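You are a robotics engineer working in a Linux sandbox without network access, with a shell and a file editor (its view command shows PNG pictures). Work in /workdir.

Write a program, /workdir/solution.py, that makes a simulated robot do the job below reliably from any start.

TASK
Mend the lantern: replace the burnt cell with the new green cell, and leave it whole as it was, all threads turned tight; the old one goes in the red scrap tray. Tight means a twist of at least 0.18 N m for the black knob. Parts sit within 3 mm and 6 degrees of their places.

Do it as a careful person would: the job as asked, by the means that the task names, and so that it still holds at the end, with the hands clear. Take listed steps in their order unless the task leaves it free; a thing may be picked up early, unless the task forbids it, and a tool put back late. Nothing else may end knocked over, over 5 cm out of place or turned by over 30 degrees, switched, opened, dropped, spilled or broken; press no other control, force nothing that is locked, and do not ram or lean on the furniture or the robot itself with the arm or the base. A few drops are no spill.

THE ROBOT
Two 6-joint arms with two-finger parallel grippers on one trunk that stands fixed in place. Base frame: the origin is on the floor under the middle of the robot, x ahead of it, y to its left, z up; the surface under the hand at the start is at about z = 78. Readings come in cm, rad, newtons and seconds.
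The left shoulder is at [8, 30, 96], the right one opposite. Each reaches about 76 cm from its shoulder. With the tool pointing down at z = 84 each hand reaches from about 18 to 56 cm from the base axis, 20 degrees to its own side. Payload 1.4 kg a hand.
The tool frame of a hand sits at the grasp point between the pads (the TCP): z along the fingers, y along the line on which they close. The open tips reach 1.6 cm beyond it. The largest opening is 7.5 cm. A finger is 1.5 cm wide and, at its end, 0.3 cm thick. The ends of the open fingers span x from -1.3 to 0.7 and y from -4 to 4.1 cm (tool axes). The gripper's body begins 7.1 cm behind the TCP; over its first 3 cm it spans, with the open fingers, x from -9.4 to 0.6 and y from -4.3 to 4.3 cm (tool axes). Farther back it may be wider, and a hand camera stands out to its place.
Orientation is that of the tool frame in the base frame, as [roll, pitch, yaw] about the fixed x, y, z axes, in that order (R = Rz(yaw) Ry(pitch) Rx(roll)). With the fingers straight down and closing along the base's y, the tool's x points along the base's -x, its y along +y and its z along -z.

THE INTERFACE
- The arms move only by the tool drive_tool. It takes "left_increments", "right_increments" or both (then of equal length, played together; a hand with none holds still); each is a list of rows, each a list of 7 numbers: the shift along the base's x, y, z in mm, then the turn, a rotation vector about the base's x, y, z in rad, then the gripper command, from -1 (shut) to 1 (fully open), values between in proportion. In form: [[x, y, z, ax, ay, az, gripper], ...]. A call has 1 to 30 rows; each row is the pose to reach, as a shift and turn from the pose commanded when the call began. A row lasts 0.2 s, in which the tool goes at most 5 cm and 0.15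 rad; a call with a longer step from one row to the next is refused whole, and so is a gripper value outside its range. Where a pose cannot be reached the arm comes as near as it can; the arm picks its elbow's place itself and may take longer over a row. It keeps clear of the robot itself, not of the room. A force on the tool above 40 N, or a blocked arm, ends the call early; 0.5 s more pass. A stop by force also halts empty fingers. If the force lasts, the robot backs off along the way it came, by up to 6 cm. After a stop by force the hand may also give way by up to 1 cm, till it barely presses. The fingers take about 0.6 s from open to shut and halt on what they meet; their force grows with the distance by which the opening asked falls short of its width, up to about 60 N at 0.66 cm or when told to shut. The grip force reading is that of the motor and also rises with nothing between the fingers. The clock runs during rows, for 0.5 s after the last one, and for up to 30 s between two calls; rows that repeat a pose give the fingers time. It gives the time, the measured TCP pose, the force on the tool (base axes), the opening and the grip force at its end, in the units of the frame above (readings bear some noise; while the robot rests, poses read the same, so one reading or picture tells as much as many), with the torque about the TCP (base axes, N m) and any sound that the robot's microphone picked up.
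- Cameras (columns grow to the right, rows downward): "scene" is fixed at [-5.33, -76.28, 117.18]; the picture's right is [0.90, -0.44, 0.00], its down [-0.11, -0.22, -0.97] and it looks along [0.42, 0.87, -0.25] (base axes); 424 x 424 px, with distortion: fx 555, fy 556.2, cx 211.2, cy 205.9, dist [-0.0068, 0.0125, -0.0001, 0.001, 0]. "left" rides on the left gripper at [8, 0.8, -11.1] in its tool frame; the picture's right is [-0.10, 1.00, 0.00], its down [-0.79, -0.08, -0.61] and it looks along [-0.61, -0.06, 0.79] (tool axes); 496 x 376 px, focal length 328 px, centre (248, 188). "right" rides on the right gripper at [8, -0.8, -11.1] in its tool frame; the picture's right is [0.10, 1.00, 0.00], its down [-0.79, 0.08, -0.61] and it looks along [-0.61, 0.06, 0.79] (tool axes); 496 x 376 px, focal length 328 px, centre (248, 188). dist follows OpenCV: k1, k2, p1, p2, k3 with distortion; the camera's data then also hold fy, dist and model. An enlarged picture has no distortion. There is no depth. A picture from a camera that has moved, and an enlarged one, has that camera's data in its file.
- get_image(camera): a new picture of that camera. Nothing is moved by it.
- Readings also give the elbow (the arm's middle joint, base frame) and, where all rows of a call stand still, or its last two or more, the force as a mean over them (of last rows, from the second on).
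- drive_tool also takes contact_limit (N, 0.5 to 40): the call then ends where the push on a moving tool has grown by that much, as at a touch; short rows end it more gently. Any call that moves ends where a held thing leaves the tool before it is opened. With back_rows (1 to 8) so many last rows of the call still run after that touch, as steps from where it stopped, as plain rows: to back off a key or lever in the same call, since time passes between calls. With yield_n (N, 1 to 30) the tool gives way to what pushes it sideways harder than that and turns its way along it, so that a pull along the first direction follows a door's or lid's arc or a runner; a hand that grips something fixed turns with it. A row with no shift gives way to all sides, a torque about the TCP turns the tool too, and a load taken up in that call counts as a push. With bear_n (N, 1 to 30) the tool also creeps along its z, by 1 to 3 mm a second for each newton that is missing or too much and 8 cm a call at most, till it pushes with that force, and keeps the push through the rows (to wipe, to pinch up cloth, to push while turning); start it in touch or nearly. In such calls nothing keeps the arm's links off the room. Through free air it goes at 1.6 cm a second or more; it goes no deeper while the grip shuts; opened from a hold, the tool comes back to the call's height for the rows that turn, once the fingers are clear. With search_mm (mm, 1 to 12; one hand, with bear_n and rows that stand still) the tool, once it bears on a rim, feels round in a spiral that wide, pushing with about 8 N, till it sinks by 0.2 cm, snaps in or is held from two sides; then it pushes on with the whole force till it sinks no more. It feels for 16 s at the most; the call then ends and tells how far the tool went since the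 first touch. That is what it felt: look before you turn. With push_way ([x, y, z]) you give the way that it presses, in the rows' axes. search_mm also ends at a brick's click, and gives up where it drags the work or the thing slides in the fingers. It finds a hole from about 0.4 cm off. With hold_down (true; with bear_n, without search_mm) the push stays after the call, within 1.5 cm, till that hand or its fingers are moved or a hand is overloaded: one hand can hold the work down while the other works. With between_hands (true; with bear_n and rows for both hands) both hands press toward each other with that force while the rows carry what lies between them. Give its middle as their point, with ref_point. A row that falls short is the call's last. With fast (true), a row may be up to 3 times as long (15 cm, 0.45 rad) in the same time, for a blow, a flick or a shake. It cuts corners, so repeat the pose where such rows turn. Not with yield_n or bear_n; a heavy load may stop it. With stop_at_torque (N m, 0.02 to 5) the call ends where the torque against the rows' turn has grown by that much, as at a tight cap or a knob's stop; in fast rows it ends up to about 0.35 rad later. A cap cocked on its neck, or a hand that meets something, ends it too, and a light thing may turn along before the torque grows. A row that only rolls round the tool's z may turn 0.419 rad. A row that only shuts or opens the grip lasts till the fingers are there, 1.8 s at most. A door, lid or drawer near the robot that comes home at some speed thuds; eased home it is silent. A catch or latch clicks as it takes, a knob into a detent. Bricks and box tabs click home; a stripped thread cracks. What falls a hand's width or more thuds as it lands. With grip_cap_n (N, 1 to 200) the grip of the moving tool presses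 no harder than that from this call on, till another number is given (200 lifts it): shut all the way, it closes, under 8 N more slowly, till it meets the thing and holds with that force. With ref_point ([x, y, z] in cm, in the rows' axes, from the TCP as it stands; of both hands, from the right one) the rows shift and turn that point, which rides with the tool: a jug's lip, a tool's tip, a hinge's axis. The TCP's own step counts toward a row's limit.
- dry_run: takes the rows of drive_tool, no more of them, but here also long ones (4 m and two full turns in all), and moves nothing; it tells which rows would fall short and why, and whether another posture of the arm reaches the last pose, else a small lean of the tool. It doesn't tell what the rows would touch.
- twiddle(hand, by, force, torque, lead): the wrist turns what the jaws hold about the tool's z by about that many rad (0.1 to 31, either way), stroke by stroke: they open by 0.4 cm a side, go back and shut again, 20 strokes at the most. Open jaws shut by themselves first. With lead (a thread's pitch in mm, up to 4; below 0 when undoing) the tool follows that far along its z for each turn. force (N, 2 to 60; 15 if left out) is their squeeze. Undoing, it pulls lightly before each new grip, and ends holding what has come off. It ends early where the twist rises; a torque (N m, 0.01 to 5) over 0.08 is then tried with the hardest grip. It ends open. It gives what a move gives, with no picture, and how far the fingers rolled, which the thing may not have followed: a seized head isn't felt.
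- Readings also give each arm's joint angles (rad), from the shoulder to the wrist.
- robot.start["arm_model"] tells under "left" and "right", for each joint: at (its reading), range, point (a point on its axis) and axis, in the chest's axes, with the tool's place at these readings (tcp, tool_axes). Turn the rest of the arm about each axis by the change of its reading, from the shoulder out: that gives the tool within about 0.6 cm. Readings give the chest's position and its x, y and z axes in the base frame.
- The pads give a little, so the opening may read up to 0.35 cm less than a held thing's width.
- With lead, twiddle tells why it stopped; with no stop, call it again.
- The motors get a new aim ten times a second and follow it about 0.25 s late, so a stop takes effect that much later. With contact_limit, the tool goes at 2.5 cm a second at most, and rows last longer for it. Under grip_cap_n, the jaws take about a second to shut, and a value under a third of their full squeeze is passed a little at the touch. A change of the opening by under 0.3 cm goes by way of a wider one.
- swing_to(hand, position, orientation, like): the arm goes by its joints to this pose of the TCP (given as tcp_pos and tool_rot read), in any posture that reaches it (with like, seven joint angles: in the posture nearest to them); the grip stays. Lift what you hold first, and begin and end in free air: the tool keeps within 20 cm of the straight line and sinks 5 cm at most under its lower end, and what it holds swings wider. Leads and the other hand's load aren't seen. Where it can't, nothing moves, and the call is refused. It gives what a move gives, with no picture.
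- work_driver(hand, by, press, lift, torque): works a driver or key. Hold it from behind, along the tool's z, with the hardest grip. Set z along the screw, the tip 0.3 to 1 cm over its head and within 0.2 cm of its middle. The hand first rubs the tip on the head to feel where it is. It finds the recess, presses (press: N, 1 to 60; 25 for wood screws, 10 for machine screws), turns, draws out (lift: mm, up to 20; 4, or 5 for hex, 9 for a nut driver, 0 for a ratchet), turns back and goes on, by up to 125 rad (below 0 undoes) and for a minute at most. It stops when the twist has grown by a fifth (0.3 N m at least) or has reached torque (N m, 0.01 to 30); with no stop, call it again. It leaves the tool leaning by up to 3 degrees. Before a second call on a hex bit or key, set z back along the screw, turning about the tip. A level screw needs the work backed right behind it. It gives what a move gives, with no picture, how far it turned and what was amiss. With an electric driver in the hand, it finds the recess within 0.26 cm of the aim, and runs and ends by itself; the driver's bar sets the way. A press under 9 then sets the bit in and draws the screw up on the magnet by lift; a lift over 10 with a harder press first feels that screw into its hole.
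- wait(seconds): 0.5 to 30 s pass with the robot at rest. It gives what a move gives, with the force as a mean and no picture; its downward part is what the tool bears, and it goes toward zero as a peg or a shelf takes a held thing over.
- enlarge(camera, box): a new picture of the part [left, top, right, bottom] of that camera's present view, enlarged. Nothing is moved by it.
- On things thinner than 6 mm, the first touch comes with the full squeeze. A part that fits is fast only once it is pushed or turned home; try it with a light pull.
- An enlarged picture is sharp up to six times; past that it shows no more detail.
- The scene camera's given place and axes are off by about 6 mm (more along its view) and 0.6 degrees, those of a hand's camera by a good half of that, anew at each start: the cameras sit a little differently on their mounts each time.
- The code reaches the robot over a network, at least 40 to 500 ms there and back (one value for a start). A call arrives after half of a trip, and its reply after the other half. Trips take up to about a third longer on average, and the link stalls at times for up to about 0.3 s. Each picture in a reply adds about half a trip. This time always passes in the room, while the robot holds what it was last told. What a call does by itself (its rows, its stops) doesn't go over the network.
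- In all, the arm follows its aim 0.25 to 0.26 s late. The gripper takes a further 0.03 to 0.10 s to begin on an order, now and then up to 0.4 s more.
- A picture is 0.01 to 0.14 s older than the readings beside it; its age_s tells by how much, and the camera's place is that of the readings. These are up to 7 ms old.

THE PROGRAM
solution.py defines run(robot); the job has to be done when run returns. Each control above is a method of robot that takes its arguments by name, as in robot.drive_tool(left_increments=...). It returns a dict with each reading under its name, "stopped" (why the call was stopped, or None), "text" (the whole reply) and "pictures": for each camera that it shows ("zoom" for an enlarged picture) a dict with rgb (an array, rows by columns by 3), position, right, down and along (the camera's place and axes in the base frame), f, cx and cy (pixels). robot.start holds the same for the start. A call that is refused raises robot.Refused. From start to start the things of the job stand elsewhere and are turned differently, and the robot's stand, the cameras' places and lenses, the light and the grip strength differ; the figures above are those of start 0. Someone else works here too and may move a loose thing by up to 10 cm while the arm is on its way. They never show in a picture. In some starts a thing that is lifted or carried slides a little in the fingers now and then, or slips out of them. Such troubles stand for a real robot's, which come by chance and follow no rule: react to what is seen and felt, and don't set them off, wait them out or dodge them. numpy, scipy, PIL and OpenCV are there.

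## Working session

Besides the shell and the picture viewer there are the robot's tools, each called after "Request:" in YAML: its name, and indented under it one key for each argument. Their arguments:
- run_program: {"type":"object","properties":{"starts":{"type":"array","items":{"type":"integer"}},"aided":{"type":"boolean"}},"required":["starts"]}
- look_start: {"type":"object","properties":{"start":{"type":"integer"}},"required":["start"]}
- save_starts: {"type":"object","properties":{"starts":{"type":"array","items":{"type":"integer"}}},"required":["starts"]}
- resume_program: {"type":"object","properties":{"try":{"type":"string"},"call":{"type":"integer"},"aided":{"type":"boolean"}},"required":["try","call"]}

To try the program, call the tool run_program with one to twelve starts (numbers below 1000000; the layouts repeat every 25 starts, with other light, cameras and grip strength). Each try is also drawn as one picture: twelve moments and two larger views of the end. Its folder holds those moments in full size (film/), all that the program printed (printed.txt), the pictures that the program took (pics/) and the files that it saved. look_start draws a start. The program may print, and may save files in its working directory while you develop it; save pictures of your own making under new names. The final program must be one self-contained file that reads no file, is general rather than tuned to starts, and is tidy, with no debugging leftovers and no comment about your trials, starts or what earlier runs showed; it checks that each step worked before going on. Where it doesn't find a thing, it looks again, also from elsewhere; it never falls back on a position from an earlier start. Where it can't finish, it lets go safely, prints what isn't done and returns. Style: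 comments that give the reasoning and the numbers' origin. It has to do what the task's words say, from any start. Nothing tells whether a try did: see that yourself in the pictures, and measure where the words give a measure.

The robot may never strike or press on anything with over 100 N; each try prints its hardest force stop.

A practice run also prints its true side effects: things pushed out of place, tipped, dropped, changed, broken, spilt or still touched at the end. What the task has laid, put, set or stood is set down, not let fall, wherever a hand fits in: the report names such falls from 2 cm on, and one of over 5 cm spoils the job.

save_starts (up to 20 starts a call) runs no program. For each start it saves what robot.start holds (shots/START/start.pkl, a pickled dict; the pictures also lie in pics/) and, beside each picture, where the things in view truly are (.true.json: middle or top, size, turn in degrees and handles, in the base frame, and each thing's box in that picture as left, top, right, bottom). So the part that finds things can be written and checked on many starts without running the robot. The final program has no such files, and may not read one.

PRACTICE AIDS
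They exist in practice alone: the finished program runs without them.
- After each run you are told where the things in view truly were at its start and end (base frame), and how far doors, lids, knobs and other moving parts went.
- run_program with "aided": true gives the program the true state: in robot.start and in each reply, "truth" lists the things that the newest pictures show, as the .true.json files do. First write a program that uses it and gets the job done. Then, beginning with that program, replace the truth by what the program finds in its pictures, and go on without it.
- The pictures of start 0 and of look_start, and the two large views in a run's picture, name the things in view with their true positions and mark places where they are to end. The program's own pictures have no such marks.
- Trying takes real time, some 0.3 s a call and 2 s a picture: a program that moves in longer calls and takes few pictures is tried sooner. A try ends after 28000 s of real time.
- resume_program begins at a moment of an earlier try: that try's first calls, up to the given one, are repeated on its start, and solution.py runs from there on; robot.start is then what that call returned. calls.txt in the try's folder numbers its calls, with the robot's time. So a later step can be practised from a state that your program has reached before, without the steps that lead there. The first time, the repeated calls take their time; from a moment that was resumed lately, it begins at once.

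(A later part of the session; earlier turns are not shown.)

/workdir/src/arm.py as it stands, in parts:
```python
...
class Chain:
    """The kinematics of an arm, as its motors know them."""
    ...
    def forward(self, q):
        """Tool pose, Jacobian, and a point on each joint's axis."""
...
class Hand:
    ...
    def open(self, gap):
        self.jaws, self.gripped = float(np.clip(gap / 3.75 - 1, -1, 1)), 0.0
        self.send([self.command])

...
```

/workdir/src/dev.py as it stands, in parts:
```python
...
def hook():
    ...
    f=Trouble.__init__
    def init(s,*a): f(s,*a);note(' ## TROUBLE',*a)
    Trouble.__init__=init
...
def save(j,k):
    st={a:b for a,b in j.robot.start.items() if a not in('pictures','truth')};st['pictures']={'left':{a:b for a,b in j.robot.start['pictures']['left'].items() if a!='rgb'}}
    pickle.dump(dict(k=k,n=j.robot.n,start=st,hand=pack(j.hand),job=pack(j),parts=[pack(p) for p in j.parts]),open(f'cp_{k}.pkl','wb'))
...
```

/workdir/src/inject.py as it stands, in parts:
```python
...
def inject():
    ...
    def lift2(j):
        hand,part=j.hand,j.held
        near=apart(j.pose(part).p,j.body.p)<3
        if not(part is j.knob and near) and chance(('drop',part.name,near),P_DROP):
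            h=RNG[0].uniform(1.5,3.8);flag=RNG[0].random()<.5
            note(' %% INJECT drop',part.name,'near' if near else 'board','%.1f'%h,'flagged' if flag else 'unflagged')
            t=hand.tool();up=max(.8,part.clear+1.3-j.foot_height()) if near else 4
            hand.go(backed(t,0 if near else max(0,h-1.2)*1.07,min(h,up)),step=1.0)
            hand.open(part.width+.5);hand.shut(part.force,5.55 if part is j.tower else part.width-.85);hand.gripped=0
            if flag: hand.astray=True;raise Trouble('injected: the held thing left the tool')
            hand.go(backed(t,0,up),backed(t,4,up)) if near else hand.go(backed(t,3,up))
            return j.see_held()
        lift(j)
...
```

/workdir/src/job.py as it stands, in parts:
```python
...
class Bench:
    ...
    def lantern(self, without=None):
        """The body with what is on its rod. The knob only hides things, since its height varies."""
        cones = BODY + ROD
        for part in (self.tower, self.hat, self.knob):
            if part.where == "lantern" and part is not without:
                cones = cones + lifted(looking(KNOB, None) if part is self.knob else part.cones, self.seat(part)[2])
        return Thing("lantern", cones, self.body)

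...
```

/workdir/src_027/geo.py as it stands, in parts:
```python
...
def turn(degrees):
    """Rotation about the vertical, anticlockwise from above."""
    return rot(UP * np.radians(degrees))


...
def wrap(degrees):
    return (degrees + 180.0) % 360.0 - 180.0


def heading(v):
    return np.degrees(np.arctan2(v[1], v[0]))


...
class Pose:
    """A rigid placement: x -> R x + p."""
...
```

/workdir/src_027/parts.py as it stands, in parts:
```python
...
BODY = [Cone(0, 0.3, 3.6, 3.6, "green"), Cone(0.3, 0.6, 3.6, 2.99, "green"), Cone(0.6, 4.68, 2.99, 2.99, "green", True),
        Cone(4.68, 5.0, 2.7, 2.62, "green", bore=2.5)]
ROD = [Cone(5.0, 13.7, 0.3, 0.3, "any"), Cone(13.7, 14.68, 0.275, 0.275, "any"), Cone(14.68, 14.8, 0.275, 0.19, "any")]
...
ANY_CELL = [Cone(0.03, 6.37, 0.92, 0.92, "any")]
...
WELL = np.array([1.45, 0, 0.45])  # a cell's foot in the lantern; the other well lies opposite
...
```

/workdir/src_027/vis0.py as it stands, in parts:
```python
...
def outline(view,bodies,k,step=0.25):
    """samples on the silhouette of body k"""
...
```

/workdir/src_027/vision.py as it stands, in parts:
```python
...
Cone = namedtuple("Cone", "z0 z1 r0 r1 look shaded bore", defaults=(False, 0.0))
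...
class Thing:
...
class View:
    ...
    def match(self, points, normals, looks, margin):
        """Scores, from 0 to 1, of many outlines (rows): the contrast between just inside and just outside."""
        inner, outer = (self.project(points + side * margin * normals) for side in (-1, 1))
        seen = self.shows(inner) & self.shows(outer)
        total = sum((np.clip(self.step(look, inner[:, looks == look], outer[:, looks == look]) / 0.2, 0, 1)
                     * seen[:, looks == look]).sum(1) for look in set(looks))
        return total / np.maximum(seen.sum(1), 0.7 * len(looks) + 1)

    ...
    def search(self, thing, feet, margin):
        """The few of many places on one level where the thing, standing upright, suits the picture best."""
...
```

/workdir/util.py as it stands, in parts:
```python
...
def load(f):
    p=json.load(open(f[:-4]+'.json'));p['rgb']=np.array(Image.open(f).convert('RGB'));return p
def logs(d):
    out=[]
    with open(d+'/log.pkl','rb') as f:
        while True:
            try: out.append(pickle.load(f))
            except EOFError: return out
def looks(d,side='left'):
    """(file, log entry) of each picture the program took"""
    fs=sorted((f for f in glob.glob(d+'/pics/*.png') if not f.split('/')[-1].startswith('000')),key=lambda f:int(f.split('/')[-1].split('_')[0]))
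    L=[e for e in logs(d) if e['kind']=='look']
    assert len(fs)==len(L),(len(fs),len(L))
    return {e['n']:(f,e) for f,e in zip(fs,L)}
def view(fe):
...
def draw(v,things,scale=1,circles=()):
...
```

```bash
cd /workdir && cat > t38.py <<'E'
from util import *
from arm import *
import re
out,model,cp,ca=pickle.load(open('runs/029_start301/dry.pkl','rb'))
ch=Chain(model,Pose(cp,np.array(ca).T));sh=ch.points[0]
print(np.degrees(ch.range).round(0).tolist(),sh)
last=None
for b,yaw,lean,z,Q,t in out:
    m=re.search(r"row (\d+): ([^;]*)",t)
    mine=next((36-i for i,(q,s) in enumerate(Q) if s<.03),0)
    if (b,yaw)!=last: print('\n',b,yaw,end=': ');last=b,yaw
    if not m: print(f'L{lean}z{z} -/{mine}',end=' | ');continue
    i=int(m[1])-1;q=Q[i][0];_,_,P=ch.forward(q);w=P[4]-sh
    if b in(-70,-10,25) and yaw==0 or b==-10 or mine<36-i: print(f'L{lean}z{z} {36-i}/{mine}{"" if "body" in m[2] else "*"} w{np.hypot(*w[:2]):.0f},{w[2]:.0f} q{np.degrees(q[1]):.0f},{np.degrees(q[2]):.0f}',end=' | ')
E
python3 t38.py | cut -c1-700
```

```text
[[-148.0, 173.0], [-88.0, 118.0], [2.0, 175.0], [-88.0, 88.0], [2.0, 178.0], [-118.0, 118.0]] [ 6.   30.   91.91]

 -70 0: L5z2 36/15 w43,8 q32,99 | L5z9 16/15 w23,15 q-17,138 | L5z20 -/36 | L20z2 36/15 w38,9 q19,119 | L20z9 19/15 w21,16 q-27,145 | L20z20 -/15 | L30z2 36/15 w35,9 q13,131 | L30z9 21/15 w19,16 q-33,150 | L30z20 -/15 | L42z2 36/21 w30,9 q8,144 | L42z9 21/16 w15,15 q-48,161 | L42z20 17/16 w11,26 q-56,136 | L54z2 36/28 w26,7 q10,157 | L54z9 25/17 w15,14 q-46,168 | L54z20 22/16 w12,25 q-58,144 | 
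 -40 0: L5z2 17/15 w24,8 q-5,147 | L5z9 16/15 w23,15 q-17,138 | L5z20 -/36 | L20z2 19/15 w21,9 q-17,157 | L20z9 20/15 w22,16 q-24,143 | L20z20 -/15 | L30z2 20/15 w19,9 q-26,165 | L30z9 21/15 w19,16 q-33,150 | L30z20 -/15 | L42z2 29/21 w23,9 q-7,160 | L42z9 21/16 w15,16 q-49,160 | L54z2 29/28 w19,7 q-4,172 | L54z9 21/17 w11,14 q-67,170 | L54z20 22/16 w12,25 q-58,144 | 
 -40 50: L20z2 16/15 w19,9 q-22,159 | L20z20 -/15 | L30z2 18/15 w19,8 q-20,160 | L30z20 -/15 | L42z2 34/16 w33,8 q13,134 | 
 -40 -50: L20z2 20/15 w23,9 q-11,152 | L20z20 -/15 | L30z2 20/15 w21,8 q-15,156 | L30z20 -/15 | L42z2 20/16 w20,7 q-15,161 | 
 -10 0: L5z2 16/15 w23,8 q-8,149 | L5z9 16/15 w23,15 q-18,138 | L5z20 -/36 | L20z2 17/15 w19,9 q-24,160 | L20z9 19/15 w21,16 q-27,145 | L20z20 -/15 | L30z2 18/15 w17,9 q-33,168 | L30z9 21/15 w19,16 q-34,150 | L30z20 -/15 | L42z2 25/21 w19,9 q-18,168 | L42z9 21/16 w15,16 q-49,160 | L42z20 16/16 w10,26 q-59,136 | L54z2 19/28 w8,13 q-88,175 | L54z9 20/17 w10,14 q-73,170 | L54z20 22/16 w12,25 q-58,144 | 
 -10 50: L20z2 14/15 w17,9 q-29,162 | L20z9 12/15 w15,15 q-43,151 | L20z20 -/15 | L30z2 15/15 w16,8 q-30,164 | L30z9 13/15 w14,15 q-44,152 | L30z20 -/15 | L42z2 23/16 w22,7 q-8,156 | L42z9 13/16 w14,12 q-40,154 | L42z20 8/16* w17,26 q-31,120 | 
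 -10 -50: L20z2 15/15 w18,9 q-25,161 | L20z9 12/15 w15,15 q-43,151 | L20z20 -/15 | L30z2 16/15 w17,8 q-27,163 | L30z9 13/15 w14,15 q-44,152 | L30z20 -/15 | L42z2 18/16 w18,6 q-20,163 | L42z9 13/16 w14,12 q-40,154 | L42z20 9/17* w15,26 q-37,124 | 
 25 0: L5z2 16/15 w23,8 q-8,149 | L5z9 16/15 w23,15 q-17,138 | L5z20 -/36 | L20z2 17/15 w19,9 q-23,160 | L20z9 19/15 w21,16 q-27,145 | L20z20 -/15 | L30z2 19/15 w18,9 q-29,166 | L30z9 21/15 w19,16 q-33,150 | L30z20 -/15 | L42z2 27/21 w21,9 q-12,164 | L42z9 21/16 w15,15 q-48,161 | L42z20 16/16 w10,26 q-59,136 | L54z2 28/28 w18,7 q-6,174 | L54z9 21/17 w11,14 q-67,170 | L54z20 22/16 w12,25 q-58,144 | 
```

```bash
cd /workdir && cat > t39.py <<'E'
from util import *
import re
from geo import *
E={1:[],2:[]}
for f in sorted(glob.glob('runs/028*/notes.txt')):
    for l in open(f):
        m=re.search(r'fit \d+ lantern.*foot \[(.*?)\]',l)
        if m: p=np.array(m[1].split(),float)
        m=re.search(r'= rel.*head (\S+)',l)
        if m: head=float(m[1])
        m=re.search(r'see_cells (\S+) (\S+) (\d) \|\| B (\S+) (\S+) \S+ y(\S+)',l)
        if m:
            sh=np.array([6,30,0]);off=heading(p-sh)-heading(np.array([float(m[4]),float(m[5]),0])-sh)
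            E[int(m[3])].append(round(wrap(2*(head+float(m[1])-off-float(m[6])))/2))
print(E)
E
python3 t39.py; for k in 302 306 307 311 312 319; do echo "$k: $(grep -E 'INJECT|TROUBLE' runs/028_start$k/notes.txt | sed -E 's/\[.*//; s/ ## TROUBLE//; s/ %% INJECT/ **/; s/the //g' | cut -c1-44 | tr '\n' ';')"; done; grep -h "shut 20\|shut 15\|shut 25" runs/028*/notes.txt | awk '{k=$2" "int($3*2+.5)/2; n[k]++; if(!(k in lo)||$4<lo[k])lo[k]=$4; if($4>hi[k])hi[k]=$4; if(!(k in g)||$3<g[k])g[k]=$3; if($3>G[k])G[k]=$3} END{for(k in n)print k,n[k],g[k],G[k],lo[k],hi[k]}'
```

```text
{1: [0, -1, -3, -3, 1, 2, 2, -3, -3, 1, 1, -2, 3, 3, 0, 4, 4, -1, 3, -1, -2, 4, 3, -4, 4, -1, -2, 0, -4, -4, 1, 1], 2: [0, 3, 21, 1, 1, 22, -1, 0, -17, -22, -3, -3, -1, 3, 0, 1, -6, 3]}
302:  ** drop light tower near 2.0 flagged; injected: held thing left tool; arm was stopped: stopped in row 9 (left han; ** drop burnt cell near 3.4 unflagged; burnt cell has left fingers; ** move light tower ; ** drop light tower board 3.0 flagged; injected: held thing left tool; ** drop hat board 1.8 flagged; injected: held thing left tool; lantern isn't where it was; ** move knob ; knob isn't where it was; ** drop knob board 3.7 flagged; injected: held thing left tool;
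306:  ** drop light tower near 3.5 unflagged; light tower has left fingers; ** drop burnt cell near 3.5 unflagged; burnt cell has left fingers; ** move tray ; ** drop new cell board 2.9 flagged; injected: held thing left tool; ** move hat ; hat isn't where it was; arm was stopped: out of reach; ** move knob ; knob isn't where it was;
307:  ** drop hat near 3.1 flagged; injected: held thing left tool; ** drop burnt cell near 3.1 unflagged; burnt cell has left fingers; ** move new cell ; new cell isn't where it was; ** move light tower ; light tower isn't where it was; ** drop light tower board 3.6 unflagged; light tower has left fingers; ** move hat ; hat isn't where it was; ** drop hat board 3.1 flagged; injected: held thing left tool;
311:  ** drop light tower near 3.4 unflagged; light tower has left fingers; arm was stopped: stopped in row 8 (left han; ** move tray ; ** move new cell ; new cell isn't where it was; ** move lantern ; lantern isn't where it was; lantern isn't where it was; ** drop hat board 1.8 unflagged; hat has left fingers; ** move knob ; knob isn't where it was; ** move lantern ; lantern isn't where it was; lantern isn't where it was;
312:  ** drop light tower near 3.4 unflagged; light tower has left fingers; ** drop burnt cell near 3.3 flagged; injected: held thing left tool; ** move new cell ; new cell isn't where it was; ** drop new cell board 3.1 flagged; injected: held thing left tool; ** move hat ; hat isn't where it was; ** drop knob board 2.6 flagged; injected: held thing left tool; ** move lantern ; lantern isn't where it was; lantern isn't where it was;
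319:  ** move tray ; ** move light tower ; light tower isn't where it was; arm was stopped: out of reach; arm was stopped: out of reach; arm was stopped: out of reach; knob isn't where it was; ** drop knob board 2.5 flagged; injected: held thing left tool;
15 2.5 29 2.27 2.34 10.1 16.7
25 2 2 2.02 2.05 0.0 0.1
20 1 9 0.81 1.06 0.0 0.1
20 5.5 9 5.51 5.59 0.0 0.2
20 2 2 1.75 1.76 16.4 17.0
20 6 37 5.82 5.95 0.1 19.1
20 1.5 33 1.7 1.74 15.3 20.1
15 1.5 6 1.44 1.63 0.0 0.2
25 2.5 15 2.31 2.72 0.0 26.3
```

```bash
cd /workdir && grep -h -B3 -A5 -E "shut 20 5.8[0-5]|shut 25 2.31" runs/028*/notes.txt | sed 's/||.*//; s/err.*Tz//' | cut -c1-110; grep -h -B3 "out of reach, appr" runs/028_start3{06,19}/notes.txt | cut -c1-150 | head -12; grep -H -B1 -E "see_cells.* 2 \|" runs/028*/notes.txt | grep see_cells | awk '{d=$4-$5; if(d>10||d<-10)print}' | cut -c1-100
```

```text
  > lift
 %% INJECT drop light tower board 3.7 flagged
      mv 302 t 598.1 tip [41.61 32.55  4.29]  0.01 gap 5.91
    shut 20 5.82 0.1
 ## TROUBLE injected: the held thing left the tool
  > free_hand
      mv 307 t 605.4 tip [36.84 32.22  8.33]  -0.02 gap 7.5
      mv 308 t 608.0 tip [32.12 31.89 12.48]  0.02 gap 7.5
  < find_command
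--
  > lift
 %% INJECT drop light tower near 1.6 unflagged
      mv 208 t 375.1 tip [42.21 28.98  7.49]  0.0 gap 5.93
    shut 20 5.84 16.6
      mv 211 t 379.9 tip [38.   29.1  17.21]  0.03 gap 5.84
    fit 212 light tower sp 0.2 share 0.35 foot [38.31 29.08 16.13] tilt [-0.2  0.1] moved [ 0.09 -0.01 -0.  ]
    fit 212 light tower sp 0.7 share 0.81 foot [38.54 29.09 15.01] tilt [-7.3  0. ] moved [-0.11  0.   -1.15]
   = held [1.14 0.   3.78] pitch -7.5 
  > park
--
  > lift
 %% INJECT drop knob board 2.5 flagged
      mv 477 t 889.5 tip [37.59  6.52  2.53]  -0.04 gap 2.72
    shut 25 2.31 0.0
 ## TROUBLE injected: the held thing left the tool
  > free_hand
      mv 482 t 897.2 tip [33.05  8.21  6.61]  -0.04 gap 7.45
      mv 483 t 899.8 tip [28.65  9.9  12.19]  -0.04 gap 7.45
  < find_command
    fit 410 hat sp 1.0 share 0.08 foot [34.51 20.89  0.15] tilt [ 0. -0.] moved [-0.06  0.06 -0.03]
 ## TROUBLE the hat isn't where it was
  > free_hand
   !! 413 None ["left hand out of reach, approached as far as the arm can: row 4 (row 4: the arm would meet the robot's body; short by 0.5 cm and 0.0 
--
    fit 345 light tower sp 1.0 share 0.22 foot [37.12 29.32  0.36] tilt [-0.  0.] moved [0.68 1.2  0.24]
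 ## TROUBLE the light tower isn't where it was
  > free_hand
   !! 348 None ["left hand out of reach, approached as far as the arm can: row 5 (row 5: the arm would meet the robot's body; short by 0.6 cm and 0.0 
 ## TROUBLE the arm was stopped: out of reach
  > free_hand
   !! 351 None ["left hand out of reach, approached as far as the arm can: row 1 (row 1: the arm would meet the robot's body; short by 1.8 cm and 0.01
runs/028_start301/notes.txt:  < see_cells -78.0 -96.0 2 || B 43.6 24.9 86.2 y169
runs/028_start303/notes.txt:  < see_cells -65.99999999999999 -91.99999999999999 2 || B 38.6 19.8 86.
runs/028_start307/notes.txt:  < see_cells -107.99999999999999 -91.99999999999999 2 || B 43.7 25 86.2
runs/028_start307/notes.txt:  < see_cells -111.99999999999999 -91.99999999999999 2 || B 43.7 25 86.2
```

```bash
cd /workdir && cat > t40.py <<'E'
from util import *
from job import *
import re
EMPTY=[Cone(float(sys.argv[1])-.02,float(sys.argv[1]),1.0,1.0,"dark")]
ims=[]
for run in sorted(glob.glob('runs/028*')):
    T=open(run+'/notes.txt').read().split('\n');L=looks(run);F=[e for e in logs(run) if e['kind']=='fit']
    for i,l in enumerate(T):
        m=re.search(r'see_cells (\S+) (\S+) 2 \|\| B (\S+) (\S+) \S+ y(\S+)',l)
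        if not m: continue
        n=int(T[i-2].split()[1]);e=[e for e in F if e['n']==n][-1];v=view(L[n]);v.pose=Pose(*e['view']);B=Pose(*e['found'])
        cells=[o[0] for o in e['others'] if 'cell' in o[0] and np.linalg.norm(o[2][0]-B.p)<3]
        sh=np.array([6,30,0]);off=heading(B.p-sh)-heading(np.array([float(m[3]),float(m[4]),0])-sh)
        true=float(m[5])+off-B.yaw;w=float(m[2]);true=w+wrap(2*(true-w))/2
        lan=Thing('l',BODY+ROD,B)
        def score(d,kinds):
            cs=[Thing('c',k,B@Pose(turn(d+s)@WELL*[1,1,k is ANY_CELL])) for k,s in kinds]
            o=[v.outline(c,[lan,*(x for x in cs if x is not c)],True) for c in cs]
            p,nn,lk=map(np.concatenate,zip(*o));return v.match(p[None],nn[None],lk,.12)[0]
        H=w+np.arange(-40,41,2);res=[]
        for kinds in ([[(ANY_CELL,180)],[(ANY_CELL,180),(EMPTY,0)],[(EMPTY,0)]] if len(cells)==1 else [[(ANY_CELL,180),(ANY_CELL,0)]]):
            S=np.array([score(d,kinds) for d in H]);res.append(f'{H[S.argmax()]-true:.0f} ({S.max():.2f}/{S[np.abs(H-true).argmin()]:.2f})')
        print(run[-3:],n,len(cells),*res)
        if abs(float(m[1])-true)>10: ims.append(draw(v,[Thing('c',ANY_CELL,B@Pose(turn(true+180)@WELL)),lan],.75,[(B@Pose(turn(true)@WELL*[1,1,0]),1.0,float(sys.argv[1]))]))
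Image.fromarray(np.hstack(ims)).save('m.png')
E
python3 t40.py 4.69
```

```text
301 242 2 -0 (0.80/0.80)
301 332 1 3 (0.74/0.68) 3 (0.86/0.83) -3 (1.00/0.99)
301 349 1 21 (0.74/0.62) 1 (0.84/0.84) -1 (1.00/1.00)
302 423 2 1 (0.60/0.60)
303 290 2 1 (0.65/0.64)
303 313 2 23 (0.68/0.60)
306 298 1 -2 (0.77/0.73) -2 (0.88/0.86) 0 (1.00/1.00)
307 297 1 -0 (0.75/0.75) -2 (0.87/0.86) 4 (1.00/0.98)
307 360 2 -17 (0.63/0.56)
307 382 2 -22 (0.64/0.60)
311 328 1 -3 (0.57/0.56) -1 (0.78/0.77) -3 (1.00/1.00)
311 380 2 -3 (0.72/0.67)
312 296 1 -1 (0.79/0.76) -1 (0.89/0.87) -3 (1.00/1.00)
312 320 1 3 (0.79/0.78) 3 (0.89/0.88) -3 (1.00/1.00)
316 304 1 0 (0.59/0.59) 4 (0.78/0.78) 4 (1.00/0.99)
316 364 2 0 (0.58/0.58)
319 363 2 -6 (0.60/0.60)
323 347 2 3 (0.60/0.59)
```

View /workdir/m.png

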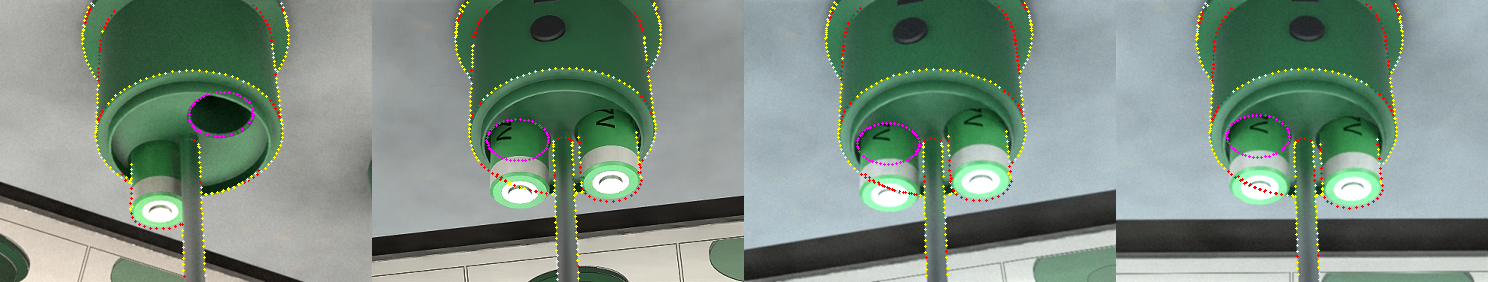

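```bash
cd /workdir; cat src/arm.py
```

```text
from parts import *

# ------------------------------------------------------------------------------------------------
# The arm. Its readings come from the motors and put the tool some degrees off, so the true pose is
# reckoned from the joints and from a set of errors that is learnt by looking at the lantern.
# Its joints stick, so each is aimed past its goal by as much as it has been found to trail.
# ------------------------------------------------------------------------------------------------

REAL_JOINTS = [0, 1, 3, 4, 5, 6]  # the third of the seven that are listed never moves
# The errors: joint offsets (rad); flex of the big and the wrist joints (rad per N m); height (cm)
# and tilt of the stand; the camera's mount (cm, rad); and, learnt with them, the lantern's x and y.
OFFSET, FLEX, STAND, MOUNT, SPOT = slice(0, 6), slice(6, 8), slice(8, 11), slice(11, 17), slice(17, 19)
# Means and spreads as measured on this type of arm. The first joint's offset only turns the whole
# scene, so it is held at nothing.
ERROR_MEAN = np.r_[np.zeros(6), 0.05 * DEG, 1.4 * DEG, 0.5, 0.3 * DEG, 1.2 * DEG, np.zeros(8)]
ERROR_SPREAD = np.r_[np.array([0.01, 1.5, 1.5, 5, 3, 4, 0.1, 0.6]) * DEG,
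                     1.5, DEG, DEG, 0.25, 0.25, 0.35, [0.4 * DEG] * 3, 50, 50]
# The learnt flex also stands in for whatever else changes with posture, so it isn't trusted under a load.
LOAD_FLEX = np.repeat([0.055, 0.75], 3) * DEG  # measured by pressing on a fixed point
PLAY = np.array([0.22, 0.05, 0.05, 0.1, 0.12, 0.12]) * DEG  # half the backlash, measured by reversing
STIFFNESS = np.array([80, 80, 80, 10, 10, 10.0])  # N m per rad by which a motor is short of its aim
FRICTION = np.array([8, 18, 18, 14, 14, 14]) * 1e-3  # rad by which a moving motor trails its aim
GAP_NOISE = 0.2  # cm; on one and the same thing the fingers' gap reads within 0.08
# Corners of a finger's outline as the camera sees it (tool axes, y from the pad), and the lowest
# corner of the fingertips when the tool leans back.
FINGER = np.array([[0.3, 1.1, -1.8], [0.63, 0.18, 1.6], [0.38, 0, 1.6], [-0.82, -0.02, 1.38], [-3.7, 0.08, -2.2]])
TIP = np.array([0.5, 0, 1.6])
# Balls (x, y, z, radius) that fill the gripper's body, its camera and the wrist, and one finger.
HAND_BALLS = np.array([(x, y, -9.6, 3) for x in (-2, -6.6) for y in (-3.5, 0, 3.5)]
                      + [(8.6, 0.8, -12, 3), (3.5, 0, -12, 2.5), (-4.4, 0, -13, 4), (-6, 0, -17, 5), (-4.4, 0, -24, 5)])
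FINGER_BALLS = np.array([(-0.2, 0.3, 1, 0.7), (-1, 0.7, -1, 1.3), (-1.8, 1.2, -3.5, 2), (-3, 1.5, -6, 2.5)])


class Trouble(Exception):
    """A step didn't go as planned."""


class Chain:
    """The kinematics of an arm, as its motors know them."""

    def __init__(self, model, chest):
        self.zero, self.range = (np.array(model[k])[REAL_JOINTS] for k in ("at", "range"))
        self.points = chest(np.array(model["point"])[REAL_JOINTS])
        self.axes = np.array([unit(chest.R @ a) for a in np.array(model["axis"])[REAL_JOINTS]])
        u, _, v = np.linalg.svd(np.array(model["tool_axes"]).T)
        self.tool = chest @ Pose(model["tcp"], u @ v)

    def forward(self, q):
        """Tool pose, Jacobian, and a point on each joint's axis."""
        R, t, points, axes = np.eye(3), np.zeros(3), np.zeros((6, 3)), np.zeros((6, 3))
        for j in range(6):
            points[j], axes[j] = R @ self.points[j] + t, R @ self.axes[j]
            R = R @ rot(self.axes[j] * (q[j] - self.zero[j]))
            t = points[j] - R @ self.points[j]
        tool = Pose(t, R) @ self.tool
        return tool, np.vstack([np.cross(axes, tool.p - points).T, axes.T]), points

    def commanded(self, q):
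        """The pose that aims the motors at these angles, kept a degree inside their ranges."""
        return self.forward(np.clip(q, *(self.range + [DEG, -DEG]).T))[0]

    def inverse(self, goal, q):
        """Joint angles near q for a pose, and by how much (about cm) they miss it."""
        weight = np.array([1, 1, 1, 20, 20, 20.0])
        for _ in range(30):
            tool, J, _ = self.forward(q)
            miss = np.r_[goal.p - tool.p, rotvec(goal.R @ tool.R.T)] * weight
            if np.linalg.norm(miss) < 1e-3:
                break
            J = J * weight[:, None]
            step = np.linalg.solve(J.T @ J + 0.05 * np.eye(6), J.T @ miss)
            q = np.clip(q + step * min(1, 0.4 / np.abs(step).max()), *self.range.T)
        return q, np.linalg.norm(miss)

    def loads(self, q, press):
        """Joint torques (N m) from the links' weight, and those it takes to press down with the tool."""
        tool, J, p = self.forward(q)
        centres = np.array([p[0], (p[1] + p[2]) / 2, (p[2] + p[3]) / 2, (p[3] + p[4]) / 2, p[5], tool([-3.5, 0, -9])])
        kg = np.array([0, 1.4, 1.0, 0.45, 0.4, 0.6])  # estimates; the learnt flex makes up for their scale
        moments = np.array([kg[j:] @ (centres[j:] - p[j]) for j in range(6)]) / 100
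        return (np.cross(moments, -9.81 * UP) * J[3:].T).sum(1), -J[2] * press / 100


class Hand:
    def __init__(self, robot, side, start):
        self.robot, self.side = robot, side
        self.chain = Chain(start["arm_model"][side], Pose(start["chest position"], np.array(start["chest axes"]).T))
        self.shoulder = self.chain.points[0]
        self.q = self.posture = np.array(start[side + "_joint angles"])[REAL_JOINTS]
        self.errors, self.cov = ERROR_MEAN.copy(), np.diag(ERROR_SPREAD ** 2)
        self.drag = np.array([-FRICTION, FRICTION])  # when moving down and up
        self.slack, self.press, self.jaws, self.astray = np.zeros(6), 0.0, 1.0, False
        self.gripped = 0.0  # the gap at which the fingers have closed on something
        self.take(start)
        self.command = self.read
        self.wide = View(start["pictures"][side])
        self.bracket = self.read.inv() @ self.wide.read

    def take(self, reply):
        side = self.side
        self.reply, self.gap, self.twist = reply, reply[side + "_finger_gap"], reply[side + "_ft_torque"][2]
        self.read = Pose(reply[side + "_tcp_pos"], Rotation.from_euler("xyz", reply[side + "_tool_rot"]).as_matrix())
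        # The joints are worked out from the read pose, so that a command made from them has no bias.
        q = self.chain.inverse(self.read, np.array(reply[side + "_joint angles"])[REAL_JOINTS])[0]
        self.slack = np.clip(self.slack + self.q - q, -PLAY, PLAY)
        self.q = q

    # Where the tool truly is

    def stand(self, errors):
        dz, *tilt = errors[STAND]
        return Pose(UP * dz).turned(rot([*tilt, 0]), self.shoulder + UP * dz)

    def bend(self, q, press, errors):
        weight, pressing = self.chain.loads(q, press)
        return errors[OFFSET] + np.repeat(errors[FLEX], 3) * weight - LOAD_FLEX * pressing

    def tool_at(self, q, press, errors):
        return self.stand(errors) @ self.chain.forward(q + self.bend(q, press, errors))[0]

    def tool(self, errors=None):
        return self.tool_at(self.q + self.slack, self.press, self.errors if errors is None else errors)

    def motors(self, goal, q, press=0.0):
        """Motor angles for a true pose, and how far (rad) they keep from the limits; below 0 it's out of reach."""
        for _ in range(2):
            bend = self.bend(q, press, self.errors)
            links, miss = self.chain.inverse(self.stand(self.errors).inv() @ goal, q + bend)
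            q = links - bend
        # The wrist's pitch is kept from its last 8 degrees, where the gripper nears the forearm.
        low, high = self.chain.range.T
        trunk = (np.linalg.norm((goal.p - self.shoulder)[:2]) - 15) / 20  # nearer than 15 cm, the arm meets it
        return q, min(np.min([q - low, high - [0, 0, 0, 0.14, 0, 0] - q]), trunk) - 10 * miss

    def reaches(self, *goals, spare=0.03):
        return all(self.motors(goal, self.posture)[1] > spare for goal in goals)

    def balls(self, gap):
        fingers = FINGER_BALLS + [0, gap / 2, 0, 0]
        return np.vstack([HAND_BALLS, fingers, fingers * [1, -1, 1, 1]])

    def aimed(self, point, yaw, lean, what=TIP):
        """Tool pose that puts a point of the tool there; yaw counts from the way that leads from the shoulder."""
        R = turn(heading(point - self.shoulder) + yaw) @ rot([0, -lean * DEG, 0]) @ np.diag([-1.0, 1, -1])
        return Pose(point - R @ what, R)

    # Moving

    def send(self, commands, **options):
        """Plays motor-side poses as rows."""
        rows, last = [], self.command
        for goal in commands:
            steps = max(np.linalg.norm(goal.p - last.p) / 5, np.linalg.norm(rotvec(goal.R @ last.R.T)) / 0.15)
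            n = int(steps / (2.9 if options.get("fast") else 0.97)) + 1
            rows += [last.toward(goal, (k + 1) / n) for k in range(n)]
            last = goal
        for first in range(0, len(rows), 30):
            part, origin = rows[first:first + 30], self.command
            increments = [[*map(float, (r.p - origin.p) * 10), *map(float, rotvec(r.R @ origin.R.T)), self.jaws]
                          for r in part]
            self.take(self.robot.drive_tool(**{self.side + "_increments": increments}, **options))
            self.command = part[-1]
            if self.reply["stopped"] or "out of reach" in self.reply["text"]:
                self.command, self.astray, self.gripped = self.read, True, 0.0
                raise Trouble(f"the arm was stopped: {self.reply['stopped'] or 'out of reach'}")
            if self.gap < self.gripped - GAP_NOISE:
                self.gripped = 0.0
                raise Trouble("the fingers have lost their hold")

    def follow(self, goals, press=0.0, rest=2, **options):
        """Takes the true tool through these poses, pressing down with so many N, or bearing a load below 0."""
        before = self.q
        q, way, commands = self.q + self.slack, np.zeros(6), []
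        for goal in goals:
            wanted, spare = self.motors(goal, q, press)
            if spare < -3:
                raise Trouble(f"the {self.side} arm cannot reach {goal.p.round(1)}")
            # A joint is neither started nor reversed for less than the 1.5 mrad that a slip takes it;
            # one that is to stay is aimed at the middle of its dead band.
            moves = (np.abs(wanted - q) > 0.0015) | ((wanted - q) * way > 0)
            way, q = np.where(moves, np.sign(wanted - q), way), np.where(moves, wanted, q)
            aim = np.where(way == 0, before + self.drag.mean(0), q + way * PLAY + np.where(way > 0, *self.drag[::-1]))
            commands.append(self.chain.commanded(aim + self.chain.loads(q, press)[1] / STIFFNESS))
        free, self.press = not (press or self.press), press
        self.send(commands + commands[-1:] * rest, **options)
        if free and not self.astray:
            for j in np.flatnonzero((self.q - before) * way > 0.003):
                k = int(way[j] > 0)
                self.drag[k, j] += 0.6 * np.clip(aim[j] - self.q[j] - self.drag[k, j], -0.006, 0.006)
            self.drag = np.clip(self.drag, [-1.7 * FRICTION, 0.3 * FRICTION], [-0.3 * FRICTION, 1.7 * FRICTION])

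    def go(self, *goals, step=3.0, **options):
        """Straight from pose to pose, at so many cm a row, and slower at the end."""
        rows = line([self.tool(), *goals], step)
        if len(rows) > 2:
            rows[-1:] = [rows[-2].toward(rows[-1], share) for share in (0.6, 0.9, 1)]
        self.follow(rows, **options)

    def settle(self, goal, within=0.12, tries=2):
        """Goes to a pose, and again if stick and slip left the tool more than so many cm off."""
        for _ in range(tries):
            here = self.tool()
            if np.linalg.norm((here.p - goal.p) * [1, 1, 0.5]) < within and angle(here.axis, goal.axis) < 1:
                break
            self.go(goal, step=1.5)

    def relax(self):
        """Stops pushing, and stays where it is."""
        self.press = 0.0
        self.send([self.chain.commanded(self.q + self.drag.mean(0))])

    def find_command(self):
        """A stop leaves the commanded pose unknown by the joints' dead band. To and fro in free air tells it."""
        misses = []
        for way, drag in zip((-1, 1), self.drag):
            aim = self.q + 0.04 * way + drag
            self.send([self.chain.commanded(aim)] * 4)
            misses.append(aim - drag - self.q)
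        self.command, self.astray = self.chain.forward(aim - np.mean(misses, 0))[0], False

    def open(self, gap):
        self.jaws, self.gripped = float(np.clip(gap / 3.75 - 1, -1, 1)), 0.0
        self.send([self.command])

    def shut(self, force, least=0.0):
        """Grips with that force; empty fingers stop at the least gap."""
        self.jaws = least / 3.75 - 1
        self.send([self.command], grip_cap_n=force)
        self.gripped = self.gap

    # Looking and learning

    @staticmethod
    def mounted(errors):
        return Pose(errors[MOUNT][:3], rot(errors[MOUNT][3:]))

    @property
    def eye(self):
        """The camera's pose in the tool's frame."""
        return self.bracket @ self.mounted(self.errors)

    def camera(self, view, errors):
        # An enlarged picture has axes of its own, but the mount's error is the same.
        return self.tool(errors) @ self.bracket @ self.mounted(errors) @ (self.read @ self.bracket).inv() @ view.read

    def look(self, point=None, radius=None):
        """A picture, or an enlarged one of so many cm round a point."""
        tool, wide = self.tool(), self.wide
        if point is None:
            picture = self.robot.get_image(camera=self.side)["pictures"][self.side]
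        else:
            camera, size = tool @ self.eye, np.array([wide.w, wide.h])
            box = size * np.clip(2 * radius * wide.f[0] / np.linalg.norm(point - camera.p) / wide.h, 1 / 6, 1)
            corner = np.clip(wide.project(point, camera) - box / 2, 0, size - box)
            box = np.r_[corner, corner + box].astype(int).tolist()
            picture = self.robot.enlarge(camera=self.side, box=box)["pictures"]["zoom"]
        view = View(picture)
        view.pose = self.camera(view, self.errors)
        # The fingers and the gripper's front, drawn 1.5 mm too large, are masked out.
        finger = np.array([(0.8, -0.15, 1.8), (-1, -0.15, 1.6), (0.8, 0.4, 1.8), (0.9, -0.2, -6), (0.9, 3.2, -6),
                           (-9, -0.2, -6)]) + [0, self.gap / 2, 0]
        for shape in (finger, finger * [1, -1, 1], list(product((0.9, -9.4), (-7, 7), [-6]))):
            cv2.fillConvexPoly(view.covered, cv2.convexHull(view.project(tool(shape)).round().astype(np.int32)), 1)
        return view

    def learn(self, miss):
        """Iterated Kalman update; miss(errors) is a residual in units of its own spread."""
        x, prior = self.errors.copy(), self.errors
        for _ in range(2):
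            r = miss(x)
            J = np.array([miss(x + e * 1e-4) - r for e in np.eye(len(x))]).T / 1e-4
            gain = self.cov @ J.T @ np.linalg.inv(J @ self.cov @ J.T + np.eye(len(r)))
            x = prior - gain @ (r + J @ (prior - x))
        self.errors, self.cov = x, self.cov - gain @ J @ self.cov

    def learn_mount(self, view):
        """Finds how the camera sits from where the open fingers show. Tells whether they were found."""
        points, ways = [], []
        for side in (-1, 1):
            corners = (FINGER + [0, self.gap / 2, 0]) * [1, side, 1]
            for a, b, n in zip(corners, corners[1:], (12, 3, 6, 12)):
                points.append(np.linspace(a, b, n + 2)[1:-1])
                ways.append(np.tile(unit(a - b) * side, (n, 1)))
        points, ways = np.vstack(points), np.vstack(ways)

        def pixels(mount, shift=0.0):
            return view.project(points + shift, self.bracket @ Pose(mount[:3], rot(mount[3:])))

        mount = self.errors[MOUNT].copy()
        for reach in (16, 12, 8, 5, 3, 2):
            uv = pixels(mount)
            normals = (pixels(mount, ways * 0.01) - uv)[:, ::-1] * [1, -1]
            normals /= np.linalg.norm(normals, axis=1)[:, None]
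            offsets, strength = view.edges(uv, normals, np.full(len(uv), "dark"), reach)
            J = np.array([((pixels(mount + e * 1e-4) - uv) * normals).sum(1) / 1e-4 for e in np.eye(6)]).T
            change = robust(J, offsets, strength, 2 * ERROR_SPREAD[MOUNT], mount, reach)
            mount += change
        good = (np.abs(offsets - J @ change) < 0.7) & (strength > 0.08)
        found = min(side.mean() for side in np.split(good, 2)) > 0.55
        if found:
            self.learn(lambda x: ((pixels(x[MOUNT]) - uv) * normals).sum(1)[good] - offsets[good])
        return found

    def learn_upright(self, view, pose, height):
        """Learns from the lantern, seen with this pose, which really stands upright on the board."""
        seen = view.pose.inv() @ pose

        def miss(errors):  # a fit is good to 1 mm at the height where most is seen, and to 0.3 degrees
            found = self.camera(view, errors) @ seen
            return np.r_[(found(UP * height) - at(errors[SPOT], BOARD_Z + height)) / 0.1, found.axis[:2] / (0.3 * DEG)]

        self.learn(miss)
        view.pose = self.camera(view, self.errors)
        return view.pose @ seen

    def doubt_spot(self, spread):
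        """The lantern may have moved by so many cm."""
        self.cov[SPOT, SPOT] += np.eye(2) * spread ** 2
```

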